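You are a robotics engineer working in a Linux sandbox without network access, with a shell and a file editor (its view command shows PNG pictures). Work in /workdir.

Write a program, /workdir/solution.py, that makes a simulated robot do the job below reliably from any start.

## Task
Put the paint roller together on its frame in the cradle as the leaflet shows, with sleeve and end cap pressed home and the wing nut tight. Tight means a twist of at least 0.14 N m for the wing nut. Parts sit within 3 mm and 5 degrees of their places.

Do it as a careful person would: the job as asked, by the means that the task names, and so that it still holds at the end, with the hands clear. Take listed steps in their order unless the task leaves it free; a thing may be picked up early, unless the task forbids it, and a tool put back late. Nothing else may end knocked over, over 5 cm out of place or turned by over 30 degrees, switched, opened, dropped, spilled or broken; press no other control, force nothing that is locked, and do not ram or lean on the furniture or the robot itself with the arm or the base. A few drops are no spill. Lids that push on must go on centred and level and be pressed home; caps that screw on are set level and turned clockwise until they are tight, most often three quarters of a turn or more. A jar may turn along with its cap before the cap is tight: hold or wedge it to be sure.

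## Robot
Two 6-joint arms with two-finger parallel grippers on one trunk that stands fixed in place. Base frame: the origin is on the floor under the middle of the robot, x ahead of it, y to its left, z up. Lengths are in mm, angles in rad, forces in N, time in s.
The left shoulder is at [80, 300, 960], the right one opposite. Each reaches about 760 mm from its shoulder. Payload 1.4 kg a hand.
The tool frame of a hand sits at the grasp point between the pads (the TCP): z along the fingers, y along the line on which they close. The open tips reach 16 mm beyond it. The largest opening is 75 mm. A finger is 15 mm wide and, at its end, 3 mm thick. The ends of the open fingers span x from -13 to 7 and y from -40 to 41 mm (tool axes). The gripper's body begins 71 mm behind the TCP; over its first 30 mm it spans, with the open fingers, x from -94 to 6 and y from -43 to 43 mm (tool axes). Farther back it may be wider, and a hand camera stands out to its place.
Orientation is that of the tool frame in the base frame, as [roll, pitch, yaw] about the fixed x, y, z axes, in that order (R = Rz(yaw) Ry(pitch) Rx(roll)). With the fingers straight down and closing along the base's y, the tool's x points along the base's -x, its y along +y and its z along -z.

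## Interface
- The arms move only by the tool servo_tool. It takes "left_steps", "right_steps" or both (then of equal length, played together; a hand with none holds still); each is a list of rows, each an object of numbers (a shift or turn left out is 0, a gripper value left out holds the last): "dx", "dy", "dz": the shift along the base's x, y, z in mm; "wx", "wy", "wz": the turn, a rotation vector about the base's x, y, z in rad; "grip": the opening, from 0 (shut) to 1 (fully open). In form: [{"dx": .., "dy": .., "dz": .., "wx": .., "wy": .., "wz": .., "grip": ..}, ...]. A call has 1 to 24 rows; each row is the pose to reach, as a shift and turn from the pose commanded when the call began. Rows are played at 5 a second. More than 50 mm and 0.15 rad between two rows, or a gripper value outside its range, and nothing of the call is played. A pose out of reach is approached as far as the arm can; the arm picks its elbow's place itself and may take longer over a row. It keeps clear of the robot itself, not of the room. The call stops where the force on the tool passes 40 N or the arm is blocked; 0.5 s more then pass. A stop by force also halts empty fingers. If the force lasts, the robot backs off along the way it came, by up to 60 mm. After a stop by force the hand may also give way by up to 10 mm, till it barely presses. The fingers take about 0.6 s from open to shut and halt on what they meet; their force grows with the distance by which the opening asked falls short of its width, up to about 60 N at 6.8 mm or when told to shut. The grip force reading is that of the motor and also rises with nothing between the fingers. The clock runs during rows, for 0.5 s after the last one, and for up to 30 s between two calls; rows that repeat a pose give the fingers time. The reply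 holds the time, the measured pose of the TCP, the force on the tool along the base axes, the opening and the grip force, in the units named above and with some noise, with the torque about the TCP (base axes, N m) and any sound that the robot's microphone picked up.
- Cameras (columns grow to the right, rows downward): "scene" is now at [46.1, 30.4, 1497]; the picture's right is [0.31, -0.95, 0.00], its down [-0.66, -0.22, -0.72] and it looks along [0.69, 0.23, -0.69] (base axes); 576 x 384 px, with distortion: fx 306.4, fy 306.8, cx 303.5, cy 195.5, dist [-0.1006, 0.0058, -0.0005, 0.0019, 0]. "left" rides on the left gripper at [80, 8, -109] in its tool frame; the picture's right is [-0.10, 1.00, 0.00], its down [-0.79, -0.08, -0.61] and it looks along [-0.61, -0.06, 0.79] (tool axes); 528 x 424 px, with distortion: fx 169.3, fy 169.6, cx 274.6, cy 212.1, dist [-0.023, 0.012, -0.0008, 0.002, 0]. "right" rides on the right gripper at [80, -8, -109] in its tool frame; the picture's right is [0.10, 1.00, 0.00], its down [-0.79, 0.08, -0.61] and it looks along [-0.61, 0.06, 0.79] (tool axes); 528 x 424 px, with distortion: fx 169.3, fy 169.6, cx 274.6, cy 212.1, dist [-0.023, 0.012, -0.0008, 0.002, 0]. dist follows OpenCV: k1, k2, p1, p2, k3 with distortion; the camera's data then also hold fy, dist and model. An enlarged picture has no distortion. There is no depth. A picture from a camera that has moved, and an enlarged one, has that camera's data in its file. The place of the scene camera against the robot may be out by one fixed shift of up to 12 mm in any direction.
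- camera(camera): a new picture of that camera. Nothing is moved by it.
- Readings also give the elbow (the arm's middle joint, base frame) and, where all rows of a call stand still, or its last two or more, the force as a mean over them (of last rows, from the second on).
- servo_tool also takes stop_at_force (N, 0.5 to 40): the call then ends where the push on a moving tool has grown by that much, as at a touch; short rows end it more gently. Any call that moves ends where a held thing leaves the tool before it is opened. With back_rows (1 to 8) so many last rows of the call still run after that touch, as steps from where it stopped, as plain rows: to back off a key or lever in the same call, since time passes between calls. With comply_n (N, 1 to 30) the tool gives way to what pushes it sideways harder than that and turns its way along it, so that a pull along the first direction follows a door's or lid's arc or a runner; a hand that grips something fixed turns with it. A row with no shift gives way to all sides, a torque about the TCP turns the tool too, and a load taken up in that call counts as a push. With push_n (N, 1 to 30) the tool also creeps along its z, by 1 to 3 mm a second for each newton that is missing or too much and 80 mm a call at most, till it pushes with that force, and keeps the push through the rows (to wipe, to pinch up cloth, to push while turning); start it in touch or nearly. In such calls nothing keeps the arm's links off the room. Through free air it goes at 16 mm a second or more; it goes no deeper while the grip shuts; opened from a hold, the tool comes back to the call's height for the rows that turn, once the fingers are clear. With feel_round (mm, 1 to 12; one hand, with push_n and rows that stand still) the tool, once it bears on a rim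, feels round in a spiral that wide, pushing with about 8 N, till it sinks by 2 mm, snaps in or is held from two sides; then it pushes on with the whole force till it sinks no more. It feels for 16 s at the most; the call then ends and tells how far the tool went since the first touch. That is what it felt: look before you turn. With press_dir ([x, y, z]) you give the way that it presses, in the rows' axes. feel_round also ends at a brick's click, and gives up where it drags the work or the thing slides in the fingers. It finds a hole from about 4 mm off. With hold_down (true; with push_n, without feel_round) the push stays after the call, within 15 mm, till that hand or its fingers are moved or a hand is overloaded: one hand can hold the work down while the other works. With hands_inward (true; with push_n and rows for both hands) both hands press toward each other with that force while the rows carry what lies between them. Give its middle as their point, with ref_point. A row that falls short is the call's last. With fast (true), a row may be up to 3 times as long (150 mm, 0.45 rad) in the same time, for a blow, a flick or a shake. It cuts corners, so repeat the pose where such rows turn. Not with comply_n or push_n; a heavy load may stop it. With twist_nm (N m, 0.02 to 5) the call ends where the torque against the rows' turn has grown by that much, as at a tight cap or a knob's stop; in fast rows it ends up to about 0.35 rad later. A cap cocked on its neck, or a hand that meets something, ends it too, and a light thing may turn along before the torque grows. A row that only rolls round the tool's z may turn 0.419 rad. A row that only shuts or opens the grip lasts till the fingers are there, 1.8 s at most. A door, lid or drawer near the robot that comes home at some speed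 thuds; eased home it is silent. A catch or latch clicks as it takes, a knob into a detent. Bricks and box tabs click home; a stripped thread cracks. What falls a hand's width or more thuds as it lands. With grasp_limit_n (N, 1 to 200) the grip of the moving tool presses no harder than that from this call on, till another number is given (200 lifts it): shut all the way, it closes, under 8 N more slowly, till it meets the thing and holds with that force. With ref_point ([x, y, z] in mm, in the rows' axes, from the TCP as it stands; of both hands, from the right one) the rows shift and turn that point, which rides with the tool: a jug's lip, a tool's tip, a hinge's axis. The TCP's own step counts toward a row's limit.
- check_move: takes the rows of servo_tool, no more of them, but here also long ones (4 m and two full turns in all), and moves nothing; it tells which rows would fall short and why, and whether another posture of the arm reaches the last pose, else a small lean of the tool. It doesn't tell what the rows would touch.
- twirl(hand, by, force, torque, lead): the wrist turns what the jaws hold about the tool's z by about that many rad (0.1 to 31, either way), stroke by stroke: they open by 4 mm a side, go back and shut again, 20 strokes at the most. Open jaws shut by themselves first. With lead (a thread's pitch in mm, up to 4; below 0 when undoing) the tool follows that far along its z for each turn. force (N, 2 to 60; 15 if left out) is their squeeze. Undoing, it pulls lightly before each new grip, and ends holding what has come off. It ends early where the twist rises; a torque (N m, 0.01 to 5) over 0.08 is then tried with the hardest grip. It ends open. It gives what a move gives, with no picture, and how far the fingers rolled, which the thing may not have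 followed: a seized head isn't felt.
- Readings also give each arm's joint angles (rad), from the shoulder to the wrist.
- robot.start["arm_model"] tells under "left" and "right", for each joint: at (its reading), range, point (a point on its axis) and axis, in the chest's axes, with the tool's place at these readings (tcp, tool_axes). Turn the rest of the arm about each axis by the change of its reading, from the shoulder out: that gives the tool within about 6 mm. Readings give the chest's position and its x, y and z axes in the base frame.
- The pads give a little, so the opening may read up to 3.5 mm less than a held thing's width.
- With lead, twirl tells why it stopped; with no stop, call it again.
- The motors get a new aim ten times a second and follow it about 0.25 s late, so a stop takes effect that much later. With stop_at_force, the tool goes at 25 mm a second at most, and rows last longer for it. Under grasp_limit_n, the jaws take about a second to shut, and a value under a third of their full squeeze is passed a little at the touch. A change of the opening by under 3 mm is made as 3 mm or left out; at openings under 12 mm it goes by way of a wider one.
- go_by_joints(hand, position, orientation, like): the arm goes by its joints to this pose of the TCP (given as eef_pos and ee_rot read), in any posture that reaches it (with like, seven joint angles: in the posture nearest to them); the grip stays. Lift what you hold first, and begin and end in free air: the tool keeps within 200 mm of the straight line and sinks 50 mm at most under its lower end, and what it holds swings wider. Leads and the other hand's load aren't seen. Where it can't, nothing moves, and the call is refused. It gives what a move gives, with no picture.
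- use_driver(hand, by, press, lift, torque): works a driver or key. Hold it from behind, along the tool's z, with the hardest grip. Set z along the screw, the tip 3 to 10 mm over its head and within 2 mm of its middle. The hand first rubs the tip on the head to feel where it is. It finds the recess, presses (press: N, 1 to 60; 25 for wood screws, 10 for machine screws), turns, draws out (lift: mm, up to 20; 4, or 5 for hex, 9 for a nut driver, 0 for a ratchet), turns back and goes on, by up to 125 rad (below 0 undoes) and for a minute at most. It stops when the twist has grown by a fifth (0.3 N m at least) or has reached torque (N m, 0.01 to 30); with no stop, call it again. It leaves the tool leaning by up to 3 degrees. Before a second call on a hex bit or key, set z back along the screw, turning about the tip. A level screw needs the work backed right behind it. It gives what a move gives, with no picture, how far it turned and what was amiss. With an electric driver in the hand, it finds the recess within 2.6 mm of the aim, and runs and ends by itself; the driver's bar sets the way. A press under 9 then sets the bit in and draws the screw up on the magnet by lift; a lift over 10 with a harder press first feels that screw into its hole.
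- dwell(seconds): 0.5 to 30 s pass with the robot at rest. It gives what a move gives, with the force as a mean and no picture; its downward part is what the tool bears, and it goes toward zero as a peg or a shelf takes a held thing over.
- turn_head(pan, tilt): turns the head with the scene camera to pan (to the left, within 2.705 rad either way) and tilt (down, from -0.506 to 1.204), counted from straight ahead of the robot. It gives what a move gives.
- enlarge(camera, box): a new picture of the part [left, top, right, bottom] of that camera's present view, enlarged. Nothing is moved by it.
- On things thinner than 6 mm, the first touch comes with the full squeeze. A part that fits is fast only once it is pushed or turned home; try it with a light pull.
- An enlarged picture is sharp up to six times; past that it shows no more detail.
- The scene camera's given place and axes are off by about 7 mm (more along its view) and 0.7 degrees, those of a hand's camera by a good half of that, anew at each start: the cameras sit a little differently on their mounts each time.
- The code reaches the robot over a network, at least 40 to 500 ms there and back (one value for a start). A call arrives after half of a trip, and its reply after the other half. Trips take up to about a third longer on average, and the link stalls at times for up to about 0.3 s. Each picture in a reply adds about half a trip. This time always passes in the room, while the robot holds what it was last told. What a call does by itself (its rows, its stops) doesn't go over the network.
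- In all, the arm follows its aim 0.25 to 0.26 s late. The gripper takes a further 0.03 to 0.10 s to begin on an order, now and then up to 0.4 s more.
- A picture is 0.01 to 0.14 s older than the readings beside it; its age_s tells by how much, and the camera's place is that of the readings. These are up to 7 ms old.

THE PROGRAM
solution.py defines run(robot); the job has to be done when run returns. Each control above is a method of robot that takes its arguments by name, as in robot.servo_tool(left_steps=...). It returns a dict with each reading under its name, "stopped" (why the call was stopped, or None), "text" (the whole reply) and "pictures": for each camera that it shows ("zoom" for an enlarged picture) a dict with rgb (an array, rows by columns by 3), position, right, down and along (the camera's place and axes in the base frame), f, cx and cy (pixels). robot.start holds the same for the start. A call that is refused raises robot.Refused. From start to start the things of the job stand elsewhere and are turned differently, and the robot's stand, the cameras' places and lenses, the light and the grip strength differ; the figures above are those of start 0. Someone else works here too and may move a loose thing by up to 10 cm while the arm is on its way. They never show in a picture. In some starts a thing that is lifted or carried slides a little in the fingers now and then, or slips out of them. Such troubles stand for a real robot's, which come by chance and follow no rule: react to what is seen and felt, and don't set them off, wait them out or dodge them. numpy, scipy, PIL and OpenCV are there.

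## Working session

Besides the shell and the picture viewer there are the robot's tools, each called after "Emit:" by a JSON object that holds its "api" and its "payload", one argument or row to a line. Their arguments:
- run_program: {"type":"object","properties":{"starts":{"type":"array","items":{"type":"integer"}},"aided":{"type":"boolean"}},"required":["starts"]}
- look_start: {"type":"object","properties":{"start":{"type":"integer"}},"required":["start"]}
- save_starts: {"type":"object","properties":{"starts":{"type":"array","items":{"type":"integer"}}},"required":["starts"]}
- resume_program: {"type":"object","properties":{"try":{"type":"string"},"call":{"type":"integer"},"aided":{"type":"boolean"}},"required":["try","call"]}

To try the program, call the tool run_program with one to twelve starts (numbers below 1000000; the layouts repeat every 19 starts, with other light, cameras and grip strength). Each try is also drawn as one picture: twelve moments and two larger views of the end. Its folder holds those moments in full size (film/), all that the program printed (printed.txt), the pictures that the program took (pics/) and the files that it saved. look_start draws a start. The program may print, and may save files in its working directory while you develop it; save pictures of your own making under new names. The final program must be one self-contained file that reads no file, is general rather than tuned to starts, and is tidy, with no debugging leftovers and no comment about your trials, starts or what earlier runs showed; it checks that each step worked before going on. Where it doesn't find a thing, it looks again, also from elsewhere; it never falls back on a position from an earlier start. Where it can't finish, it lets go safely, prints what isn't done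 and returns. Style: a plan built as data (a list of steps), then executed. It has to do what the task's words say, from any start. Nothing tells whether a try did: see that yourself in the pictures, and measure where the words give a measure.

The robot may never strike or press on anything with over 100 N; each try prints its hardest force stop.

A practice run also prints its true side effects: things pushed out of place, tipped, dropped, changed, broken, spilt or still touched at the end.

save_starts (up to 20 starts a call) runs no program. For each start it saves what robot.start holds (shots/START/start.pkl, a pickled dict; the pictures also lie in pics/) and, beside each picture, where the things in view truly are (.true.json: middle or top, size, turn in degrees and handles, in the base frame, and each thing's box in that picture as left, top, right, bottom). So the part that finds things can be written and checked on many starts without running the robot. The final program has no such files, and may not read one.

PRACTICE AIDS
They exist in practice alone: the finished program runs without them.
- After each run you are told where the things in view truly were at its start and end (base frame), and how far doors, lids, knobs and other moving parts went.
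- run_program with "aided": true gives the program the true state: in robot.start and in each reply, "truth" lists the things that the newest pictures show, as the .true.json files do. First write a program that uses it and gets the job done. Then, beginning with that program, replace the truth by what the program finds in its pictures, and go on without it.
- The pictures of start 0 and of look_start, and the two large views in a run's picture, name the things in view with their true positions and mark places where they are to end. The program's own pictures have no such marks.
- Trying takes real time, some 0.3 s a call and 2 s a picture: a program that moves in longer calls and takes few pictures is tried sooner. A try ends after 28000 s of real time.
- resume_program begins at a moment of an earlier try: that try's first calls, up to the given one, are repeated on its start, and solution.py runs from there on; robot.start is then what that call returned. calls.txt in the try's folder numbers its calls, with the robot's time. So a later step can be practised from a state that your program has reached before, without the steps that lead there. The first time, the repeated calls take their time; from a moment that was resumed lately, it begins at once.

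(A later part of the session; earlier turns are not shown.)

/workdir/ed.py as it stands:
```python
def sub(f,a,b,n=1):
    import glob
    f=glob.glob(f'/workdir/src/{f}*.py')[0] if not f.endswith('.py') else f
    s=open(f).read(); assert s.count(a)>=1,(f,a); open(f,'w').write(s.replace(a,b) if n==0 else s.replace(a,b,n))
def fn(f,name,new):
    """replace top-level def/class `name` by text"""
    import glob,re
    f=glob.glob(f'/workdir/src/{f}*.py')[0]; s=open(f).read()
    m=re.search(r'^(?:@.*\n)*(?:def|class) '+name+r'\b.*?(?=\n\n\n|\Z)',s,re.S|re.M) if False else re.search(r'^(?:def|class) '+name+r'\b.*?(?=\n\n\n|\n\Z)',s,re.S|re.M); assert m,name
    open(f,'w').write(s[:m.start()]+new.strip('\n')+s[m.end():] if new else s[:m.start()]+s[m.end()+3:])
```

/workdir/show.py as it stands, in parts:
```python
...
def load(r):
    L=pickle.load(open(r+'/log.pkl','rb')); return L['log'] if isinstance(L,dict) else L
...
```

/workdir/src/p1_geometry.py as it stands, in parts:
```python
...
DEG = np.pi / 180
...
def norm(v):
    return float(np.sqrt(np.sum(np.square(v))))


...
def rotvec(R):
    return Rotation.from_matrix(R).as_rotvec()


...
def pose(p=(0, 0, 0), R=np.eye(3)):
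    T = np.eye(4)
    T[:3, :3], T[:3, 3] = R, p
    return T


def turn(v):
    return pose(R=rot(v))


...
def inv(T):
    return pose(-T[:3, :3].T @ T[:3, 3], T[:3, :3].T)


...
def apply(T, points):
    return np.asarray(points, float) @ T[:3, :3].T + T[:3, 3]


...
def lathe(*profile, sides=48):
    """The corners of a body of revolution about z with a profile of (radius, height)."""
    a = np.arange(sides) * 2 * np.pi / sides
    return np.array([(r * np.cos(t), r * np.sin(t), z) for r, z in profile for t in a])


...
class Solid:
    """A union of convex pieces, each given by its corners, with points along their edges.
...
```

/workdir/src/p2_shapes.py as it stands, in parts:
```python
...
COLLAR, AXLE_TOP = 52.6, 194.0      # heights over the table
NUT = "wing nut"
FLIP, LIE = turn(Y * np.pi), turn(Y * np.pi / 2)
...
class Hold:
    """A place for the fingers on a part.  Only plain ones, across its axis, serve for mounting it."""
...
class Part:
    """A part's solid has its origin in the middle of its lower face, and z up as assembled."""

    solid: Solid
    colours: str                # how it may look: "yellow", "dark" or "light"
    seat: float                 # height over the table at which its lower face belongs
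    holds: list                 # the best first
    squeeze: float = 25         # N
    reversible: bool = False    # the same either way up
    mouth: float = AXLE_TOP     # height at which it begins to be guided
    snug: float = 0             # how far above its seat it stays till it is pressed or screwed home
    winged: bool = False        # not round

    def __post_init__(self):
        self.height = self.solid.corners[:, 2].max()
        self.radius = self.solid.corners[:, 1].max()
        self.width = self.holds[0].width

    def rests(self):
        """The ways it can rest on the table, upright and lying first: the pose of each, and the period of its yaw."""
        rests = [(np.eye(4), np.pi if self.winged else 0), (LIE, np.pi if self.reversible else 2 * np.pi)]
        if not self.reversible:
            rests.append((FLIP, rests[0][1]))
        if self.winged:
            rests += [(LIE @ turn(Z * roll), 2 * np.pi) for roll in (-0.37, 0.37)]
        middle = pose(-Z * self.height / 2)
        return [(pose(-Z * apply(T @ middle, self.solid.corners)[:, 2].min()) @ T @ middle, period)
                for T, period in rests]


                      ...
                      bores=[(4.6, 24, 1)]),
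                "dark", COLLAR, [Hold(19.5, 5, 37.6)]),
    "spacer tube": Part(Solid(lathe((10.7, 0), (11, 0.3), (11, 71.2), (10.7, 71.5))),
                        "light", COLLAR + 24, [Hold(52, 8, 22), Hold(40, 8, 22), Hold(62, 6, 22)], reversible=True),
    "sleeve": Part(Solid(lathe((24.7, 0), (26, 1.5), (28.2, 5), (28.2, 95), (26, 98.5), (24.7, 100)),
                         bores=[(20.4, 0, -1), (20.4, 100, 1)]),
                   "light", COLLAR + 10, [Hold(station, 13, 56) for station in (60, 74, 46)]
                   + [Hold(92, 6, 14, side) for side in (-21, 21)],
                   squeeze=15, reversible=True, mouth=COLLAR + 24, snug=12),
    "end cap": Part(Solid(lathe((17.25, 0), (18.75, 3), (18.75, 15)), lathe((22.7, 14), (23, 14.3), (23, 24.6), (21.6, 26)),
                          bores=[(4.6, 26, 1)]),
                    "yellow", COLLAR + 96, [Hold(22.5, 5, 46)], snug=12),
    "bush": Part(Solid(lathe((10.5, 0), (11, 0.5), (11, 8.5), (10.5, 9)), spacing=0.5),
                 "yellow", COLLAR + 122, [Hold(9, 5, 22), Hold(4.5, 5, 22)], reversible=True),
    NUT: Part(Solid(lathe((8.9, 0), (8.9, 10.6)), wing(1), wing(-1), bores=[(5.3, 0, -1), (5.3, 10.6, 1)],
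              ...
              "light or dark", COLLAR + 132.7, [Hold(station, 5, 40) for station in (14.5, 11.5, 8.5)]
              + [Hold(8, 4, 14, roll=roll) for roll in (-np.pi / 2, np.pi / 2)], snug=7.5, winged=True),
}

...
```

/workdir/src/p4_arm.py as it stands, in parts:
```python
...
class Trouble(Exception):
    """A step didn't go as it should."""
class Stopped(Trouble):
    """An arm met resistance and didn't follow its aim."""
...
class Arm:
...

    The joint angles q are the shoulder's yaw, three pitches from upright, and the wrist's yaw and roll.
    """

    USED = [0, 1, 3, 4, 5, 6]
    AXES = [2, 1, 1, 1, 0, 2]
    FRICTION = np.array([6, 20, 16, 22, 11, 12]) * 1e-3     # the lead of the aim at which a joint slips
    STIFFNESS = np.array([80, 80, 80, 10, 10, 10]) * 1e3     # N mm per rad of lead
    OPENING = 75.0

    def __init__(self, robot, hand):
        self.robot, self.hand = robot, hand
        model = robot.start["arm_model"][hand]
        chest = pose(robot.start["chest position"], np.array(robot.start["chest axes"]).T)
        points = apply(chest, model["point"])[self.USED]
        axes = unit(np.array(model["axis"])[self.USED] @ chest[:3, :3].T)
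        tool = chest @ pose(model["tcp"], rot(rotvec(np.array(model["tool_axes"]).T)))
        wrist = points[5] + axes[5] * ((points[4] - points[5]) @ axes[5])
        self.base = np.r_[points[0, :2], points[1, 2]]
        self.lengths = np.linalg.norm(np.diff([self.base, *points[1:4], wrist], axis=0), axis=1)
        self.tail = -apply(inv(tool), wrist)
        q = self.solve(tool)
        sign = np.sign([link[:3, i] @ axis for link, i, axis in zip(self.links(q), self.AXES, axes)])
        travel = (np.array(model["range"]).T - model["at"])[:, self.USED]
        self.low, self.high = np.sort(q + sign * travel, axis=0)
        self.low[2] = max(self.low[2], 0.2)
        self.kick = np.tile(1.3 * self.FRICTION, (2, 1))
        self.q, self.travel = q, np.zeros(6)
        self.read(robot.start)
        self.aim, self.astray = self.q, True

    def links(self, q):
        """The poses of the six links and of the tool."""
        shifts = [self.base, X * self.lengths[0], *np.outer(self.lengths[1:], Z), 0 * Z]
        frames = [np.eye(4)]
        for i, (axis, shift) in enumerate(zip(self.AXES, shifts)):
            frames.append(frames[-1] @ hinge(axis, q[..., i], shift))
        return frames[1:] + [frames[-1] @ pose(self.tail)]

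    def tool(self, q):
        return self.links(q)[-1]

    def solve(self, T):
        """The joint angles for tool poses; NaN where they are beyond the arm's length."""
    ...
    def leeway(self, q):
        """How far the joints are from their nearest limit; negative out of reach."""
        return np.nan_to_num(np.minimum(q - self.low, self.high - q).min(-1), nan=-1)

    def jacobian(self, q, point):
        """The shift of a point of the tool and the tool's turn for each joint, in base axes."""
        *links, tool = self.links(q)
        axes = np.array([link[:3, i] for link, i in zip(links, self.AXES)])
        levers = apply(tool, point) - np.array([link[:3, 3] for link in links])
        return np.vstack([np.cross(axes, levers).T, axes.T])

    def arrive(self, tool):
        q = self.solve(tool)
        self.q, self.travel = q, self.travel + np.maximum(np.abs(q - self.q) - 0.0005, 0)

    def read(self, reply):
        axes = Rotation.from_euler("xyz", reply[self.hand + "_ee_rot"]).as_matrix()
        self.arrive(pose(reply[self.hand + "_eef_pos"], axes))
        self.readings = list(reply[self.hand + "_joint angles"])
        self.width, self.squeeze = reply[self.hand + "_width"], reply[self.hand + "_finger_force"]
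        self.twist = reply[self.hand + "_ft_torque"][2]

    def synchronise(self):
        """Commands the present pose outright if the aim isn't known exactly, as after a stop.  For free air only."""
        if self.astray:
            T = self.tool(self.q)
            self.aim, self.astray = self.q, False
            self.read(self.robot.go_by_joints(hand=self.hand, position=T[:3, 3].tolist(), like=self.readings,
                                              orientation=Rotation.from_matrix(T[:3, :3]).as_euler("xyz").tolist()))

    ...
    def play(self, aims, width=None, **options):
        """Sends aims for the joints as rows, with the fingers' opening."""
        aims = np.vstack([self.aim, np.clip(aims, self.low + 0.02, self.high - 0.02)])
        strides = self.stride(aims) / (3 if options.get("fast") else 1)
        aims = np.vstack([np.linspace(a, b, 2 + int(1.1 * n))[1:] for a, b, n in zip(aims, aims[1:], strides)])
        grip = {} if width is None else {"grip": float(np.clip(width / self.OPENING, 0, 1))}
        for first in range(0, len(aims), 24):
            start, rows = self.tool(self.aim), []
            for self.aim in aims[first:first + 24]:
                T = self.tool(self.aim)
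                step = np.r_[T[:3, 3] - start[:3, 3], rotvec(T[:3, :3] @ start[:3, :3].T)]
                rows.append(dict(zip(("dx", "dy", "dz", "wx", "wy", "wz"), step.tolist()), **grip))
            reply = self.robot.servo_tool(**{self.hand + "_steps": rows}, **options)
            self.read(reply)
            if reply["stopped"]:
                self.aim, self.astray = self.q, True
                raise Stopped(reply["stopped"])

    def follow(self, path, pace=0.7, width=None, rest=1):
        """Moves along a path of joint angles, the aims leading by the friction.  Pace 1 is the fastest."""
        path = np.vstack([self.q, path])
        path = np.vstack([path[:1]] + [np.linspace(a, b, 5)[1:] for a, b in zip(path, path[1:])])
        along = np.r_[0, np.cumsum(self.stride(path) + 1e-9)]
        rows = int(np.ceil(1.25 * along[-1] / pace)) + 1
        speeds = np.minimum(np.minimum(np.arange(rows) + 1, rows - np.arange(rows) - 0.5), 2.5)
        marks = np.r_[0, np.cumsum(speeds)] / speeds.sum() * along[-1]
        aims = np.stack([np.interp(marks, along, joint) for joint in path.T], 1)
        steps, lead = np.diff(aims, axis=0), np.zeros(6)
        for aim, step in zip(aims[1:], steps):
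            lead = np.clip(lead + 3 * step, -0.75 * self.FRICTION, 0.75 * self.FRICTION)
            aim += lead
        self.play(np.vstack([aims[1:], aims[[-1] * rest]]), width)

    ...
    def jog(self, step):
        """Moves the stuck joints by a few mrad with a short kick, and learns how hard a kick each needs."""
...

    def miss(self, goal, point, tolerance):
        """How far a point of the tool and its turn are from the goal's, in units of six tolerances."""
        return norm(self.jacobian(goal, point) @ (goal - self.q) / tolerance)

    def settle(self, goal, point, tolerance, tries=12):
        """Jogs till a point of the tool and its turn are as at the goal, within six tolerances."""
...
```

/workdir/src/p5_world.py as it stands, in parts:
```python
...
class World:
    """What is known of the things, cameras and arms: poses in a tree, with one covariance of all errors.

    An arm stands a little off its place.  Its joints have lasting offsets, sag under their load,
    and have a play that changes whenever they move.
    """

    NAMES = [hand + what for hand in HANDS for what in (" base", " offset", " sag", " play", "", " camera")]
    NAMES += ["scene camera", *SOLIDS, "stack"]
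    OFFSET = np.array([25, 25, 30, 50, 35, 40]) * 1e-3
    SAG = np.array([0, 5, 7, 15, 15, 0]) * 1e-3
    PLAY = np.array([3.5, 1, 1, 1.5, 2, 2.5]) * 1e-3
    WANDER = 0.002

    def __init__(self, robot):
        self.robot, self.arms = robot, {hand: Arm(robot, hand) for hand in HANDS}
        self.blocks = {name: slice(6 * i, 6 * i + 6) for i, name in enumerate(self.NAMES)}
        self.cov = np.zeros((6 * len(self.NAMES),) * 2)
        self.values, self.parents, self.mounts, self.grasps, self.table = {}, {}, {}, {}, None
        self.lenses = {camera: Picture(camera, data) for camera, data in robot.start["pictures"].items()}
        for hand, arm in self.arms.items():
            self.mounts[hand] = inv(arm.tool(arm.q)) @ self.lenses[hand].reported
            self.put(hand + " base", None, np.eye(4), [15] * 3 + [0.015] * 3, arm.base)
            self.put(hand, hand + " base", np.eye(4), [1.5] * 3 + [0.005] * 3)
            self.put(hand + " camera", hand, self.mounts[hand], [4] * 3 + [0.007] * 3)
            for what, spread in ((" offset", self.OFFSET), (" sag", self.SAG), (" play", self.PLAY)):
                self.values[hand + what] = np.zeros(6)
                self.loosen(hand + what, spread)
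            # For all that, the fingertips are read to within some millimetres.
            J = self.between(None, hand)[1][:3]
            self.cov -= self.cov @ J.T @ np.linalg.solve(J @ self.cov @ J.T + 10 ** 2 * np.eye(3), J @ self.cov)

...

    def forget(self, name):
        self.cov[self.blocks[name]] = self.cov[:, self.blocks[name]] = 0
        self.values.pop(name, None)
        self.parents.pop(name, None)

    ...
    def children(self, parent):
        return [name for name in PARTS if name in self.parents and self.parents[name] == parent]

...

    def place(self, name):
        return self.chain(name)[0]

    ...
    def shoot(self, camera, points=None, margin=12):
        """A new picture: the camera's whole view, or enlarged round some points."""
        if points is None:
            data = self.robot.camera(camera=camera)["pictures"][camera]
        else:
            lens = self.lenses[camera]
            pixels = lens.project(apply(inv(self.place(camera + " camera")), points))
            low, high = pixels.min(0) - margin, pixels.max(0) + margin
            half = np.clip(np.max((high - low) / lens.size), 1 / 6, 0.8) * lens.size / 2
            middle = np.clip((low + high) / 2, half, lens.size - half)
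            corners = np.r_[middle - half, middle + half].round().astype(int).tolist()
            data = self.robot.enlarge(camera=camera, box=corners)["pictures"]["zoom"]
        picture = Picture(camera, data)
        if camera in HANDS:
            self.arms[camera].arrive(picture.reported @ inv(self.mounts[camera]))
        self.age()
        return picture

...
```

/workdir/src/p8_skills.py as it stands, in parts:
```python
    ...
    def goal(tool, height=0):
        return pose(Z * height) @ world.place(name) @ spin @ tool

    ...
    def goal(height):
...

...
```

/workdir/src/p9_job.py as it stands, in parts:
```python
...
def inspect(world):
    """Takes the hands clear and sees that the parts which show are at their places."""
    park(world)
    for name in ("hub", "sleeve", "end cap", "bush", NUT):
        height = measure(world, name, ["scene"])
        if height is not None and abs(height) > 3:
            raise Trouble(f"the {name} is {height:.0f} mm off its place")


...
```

View /workdir/v/m1.png

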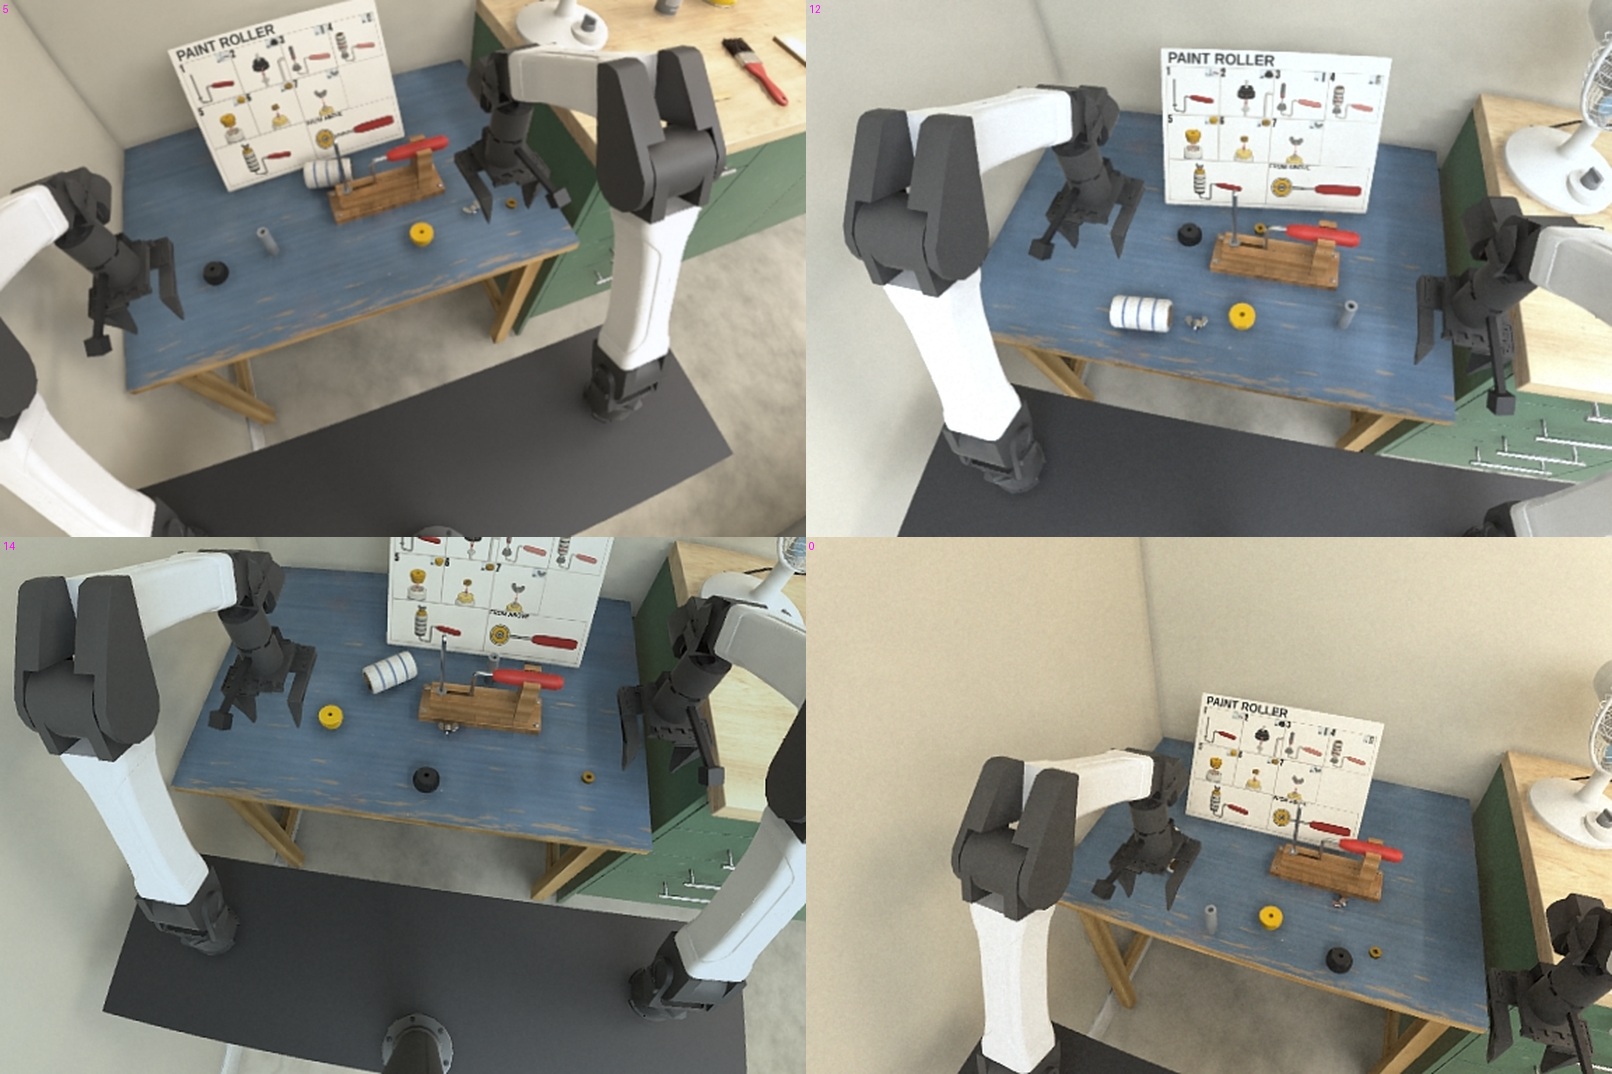

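```bash
cd /workdir; cp -r src old/src_0840; python3 - <<'E'
import pickle,collections
for r in ('024_start29','024_start33'):
    D=pickle.load(open(f'runs/{r}/log.pkl','rb'))
    print([(e['n'],e['name'],e['tag'],e['heard']) for e in D['log'] if e.get('heard')])
print(D['log'][3].keys())
E
cat > e1.py <<'E'
from ed import *
# ---- shapes
sub('p2','NUT = "wing nut"','SLEEVE, CAP, NUT = "sleeve", "end cap", "wing nut"')
sub('p2','''    winged: bool = False        # not round
''','''    slump: float = 0            # how far its top may sink from level when it lies on its side
    winged: bool = False        # not round
''')
sub('p2','''            rests.append((FLIP, rests[0][1]))
''','''            rests += [(FLIP, rests[0][1]), (LIE @ turn(Y * self.slump), 2 * np.pi)]
''')
sub('p2','[Hold(19.5, 5, 37.6)]),','[Hold(19.5, 5, 37.6)], slump=28 * DEG),')
sub('p2','''    "sleeve": Part(Solid(lathe((24.7, 0), (26, 1.5), (28.2, 5), (28.2, 95), (26, 98.5), (24.7, 100)),
                         bores=[(20.4, 0, -1), (20.4, 100, 1)]),
                   "light", COLLAR + 10, [Hold(station, 13, 56) for station in (60, 74, 46)]
                   + [Hold(92, 6, 14, side) for side in (-21, 21)],
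                   squeeze=15, reversible=True, mouth=COLLAR + 24, snug=12),
    "end cap": Part(Solid(lathe((17.25, 0), (18.75, 3), (18.75, 15)), lathe((22.7, 14), (23, 14.3), (23, 24.6), (21.6, 26)),
                          bores=[(4.6, 26, 1)]),
                    "yellow", COLLAR + 96, [Hold(22.5, 5, 46)], snug=12),
''','''    SLEEVE: Part(Solid(lathe((24.7, 0), (26, 1.5), (28.2, 5), (28.2, 95), (26, 98.5), (24.7, 100)),
                       bores=[(20.4, 0, -1), (20.4, 100, 1)]),
                 "light", COLLAR + 10, [Hold(station, 13, 56) for station in (60, 74, 46, 32)]
                 + [Hold(92, 6, 14, side) for side in (-21, 21)],
                 squeeze=15, reversible=True, mouth=COLLAR + 24, snug=12),
    CAP: Part(Solid(lathe((17.25, 0), (18.75, 3), (18.75, 15)), lathe((22.7, 14), (23, 14.3), (23, 24.6), (21.6, 26)),
                    bores=[(4.6, 26, 1)]),
              "yellow", COLLAR + 96, [Hold(24, 5, 46), Hold(19.5, 8, 46)], snug=12, slump=-21 * DEG),
''')
sub('p2','[Hold(9, 5, 22), Hold(4.5, 5, 22)]','[Hold(10, 5, 22), Hold(4.5, 5, 22)]')
sub('p2','''for roll in (-np.pi / 2, np.pi / 2)], snug=7.5, winged=True),''','''for roll in (-np.pi / 2, np.pi / 2)],
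              snug=7.5, slump=35 * DEG, winged=True),''')
sub('p2','reversible: bool = False    # the same either way up','reversible: bool = False    # it looks the same either way up')
# ---- arm
sub('p4','''    OPENING = 75.0
''','''    SHUNNED = np.array([0, 0, 0.15, 0, 0, 0])                # a nearly straight elbow can't be jogged well
    OPENING = 75.0
''')
sub('p4','''        q = self.solve(tool)
        sign = np.sign([link[:3, i] @ axis for link, i, axis in zip(self.links(q), self.AXES, axes)])
        travel = (np.array(model["range"]).T - model["at"])[:, self.USED]
        self.low, self.high = np.sort(q + sign * travel, axis=0)
''','''        q = self.solve(tool)
        self.sign = np.sign([link[:3, i] @ axis for link, i, axis in zip(self.links(q), self.AXES, axes)])
        self.zero = q - self.sign * np.array(model["at"])[self.USED]
        self.low, self.high = np.sort(self.zero + self.sign * np.array(model["range"])[self.USED].T, axis=0)
''')
sub('p4','''        self.q, self.travel = q, np.zeros(6)
        self.read''','''        self.q, self.travel, self.heard = q, np.zeros(6), ""
        self.read''')
sub('p4','''np.minimum(q - self.low, self.high - q).min(-1), nan=-1)
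''','''np.minimum(q - self.low - self.SHUNNED, self.high - q).min(-1), nan=-1)

    def allows(self, q):
        """Whether the joints can take these angles, or very nearly."""
        return np.all((q > self.low - 0.03) & (q < self.high + 0.03), axis=-1)
''')
sub('p4','''    def arrive(self, tool):
        q = self.solve(tool)
        self.q,''','''    def miss(self, q, goal, point):
        """The shift of a point of the tool, and the tool's turn, that lead from joint angles q to a pose."""
        T = self.tool(q)
        return np.r_[apply(goal, point) - apply(T, point), rotvec(goal[:3, :3] @ T[:3, :3].T)]

    def arrive(self, tool, q, spread):
        """Takes note of the joint angles that best agree with a pose of the tool and with angles of some spread."""
        noise = np.array([0.1] * 3 + [0.0004] * 3)
        J = self.jacobian(q, 0 * Z) / noise[:, None]
        q = q + np.linalg.solve(J.T @ J + np.eye(6) / spread ** 2, J.T @ (self.miss(q, tool, 0 * Z) / noise))
        self.q,''')
sub('p4','''        self.arrive(pose(reply[self.hand + "_eef_pos"], axes))
        self.readings = list(reply[self.hand + "_joint angles"])
''','''        self.readings = np.array(reply[self.hand + "_joint angles"])
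        self.arrive(pose(reply[self.hand + "_eef_pos"], axes), self.zero + self.sign * self.readings[self.USED], 0.0005)
''')
sub('p4','''        self.twist = reply[self.hand + "_ft_torque"][2]
''','''        self.twist = reply[self.hand + "_ft_torque"][2]
        self.heard += str(reply.get("heard") or "")
''')
sub('p4','like=self.readings,','like=self.readings.tolist(),')
sub('p4','''            if reply["stopped"]:
                self.aim, self.astray = self.q, True
                raise Stopped(reply["stopped"])
''','''            amiss = [line for line in reply["text"].splitlines() if "out of reach" in line or "leant on" in line]
            if reply["stopped"] or amiss:
                self.aim, self.astray = self.q, True
                raise Stopped(reply["stopped"] or amiss[0])
''')
sub('p4','''        path = np.vstack([self.q, path])
''','''        if not self.allows(np.array(path)).all():
            raise Trouble(f"a place is out of the {self.hand} arm's reach")
        path = np.vstack([self.q, path])
''')
s=open('src/p4_arm.py').read(); s=s[:s.index('    def miss(self, goal, point, tolerance)')]+'''    def settle(self, goal, point, tolerance, tries):
        """Jogs a point of the tool and its turn toward a pose, within six tolerances.  Tells whether it had to."""
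        coarseness = np.array([2, 1.5, 1.5, 1.25, 0.5, 0.75]) * 1e-3
        for tried in range(tries):
            miss, J = self.miss(self.q, goal, point) / tolerance, self.jacobian(self.q, point) / tolerance[:, None]
            weights, options = np.linalg.norm(J, axis=0), []
            for used in map(np.array, itertools.product((0, 1), repeat=6)):
                step = np.linalg.solve((J * used).T @ (J * used) + np.diag(0.25 * weights) ** 2, (J * used).T @ miss)
                step /= max(1, norm((J @ step * tolerance)[:3]) / 6, np.abs(step).max() / 0.04)
                scatter = weights * used * (coarseness + 0.25 * np.abs(step))
                options.append((norm(miss) ** 2 - norm(np.r_[miss - J @ step, scatter]) ** 2, tuple(step)))
            gain, step = max(options)
            if gain < (0.5 if tried else 1):
                return tried > 0
            self.jog(np.array(step))
        return True
'''
open('src/p4_arm.py','w').write(s)
# ---- world
sub('p5','''    and have a play that changes whenever they move.
''','''    and have a play that changes whenever they move.  `tops` holds, for a part whose ends look alike
    but aren't, which way its top end points.
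''')
sub('p5','self.values, self.parents, self.mounts, self.grasps, self.table = {}, {}, {}, {}, None','self.values, self.parents, self.mounts, self.grasps, self.tops, self.table = {}, {}, {}, {}, {}, None')
sub('p5','''    def forget(self, name):
''','''    def forget(self, name):
        for child in self.children(name):
            self.forget(child)
''')
sub('p5','''            self.arms[camera].arrive(picture.reported @ inv(self.mounts[camera]))
''','''            arm = self.arms[camera]
            arm.arrive(picture.reported @ inv(self.mounts[camera]), arm.q, 0.001)
''')
sub('p5','''    def place(self, name):
''','''    def heard(self, sound):
        """Whether a sound was picked up since the last hush."""
        return any(sound in arm.heard for arm in self.arms.values())

    def hush(self):
        for arm in self.arms.values():
            arm.heard = ""

    def place(self, name):
''')
E
python3 e1.py; sed -i 's/"sleeve"/SLEEVE/g; s/"end cap"/CAP/g' src/p9_job.py; grep -n SLEEVE src/p9_job.py
```

```text
[(314, 'servo_tool', 'press sleeve', 'snap'), (376, 'servo_tool', 'press end cap', 'snap')]
[(323, 'servo_tool', 'press sleeve', 'snap'), (376, 'servo_tool', 'press end cap', 'snap'), (976, 'servo_tool', 'pick wing nut', 'thud, thud')]
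dict_keys(['stopped', 'text', 'clock', 'left_eef_pos', 'left_ee_rot', 'left_force', 'left_ft_torque', 'left_width', 'left_finger_force', 'left_joint angles', 'left_elbow', 'right_eef_pos', 'right_ee_rot', 'right_force', 'right_ft_torque', 'right_width', 'right_finger_force', 'right_joint angles', 'right_elbow', 'chest position', 'chest axes', 'head pan, tilt', 'pictures', 'name', 'args', 'tag', 'n', 'fits'])
160:    for name in ("hub", SLEEVE, CAP, "bush", NUT):
191:    (mount, SLEEVE),
192:    (press, SLEEVE, 42),
```

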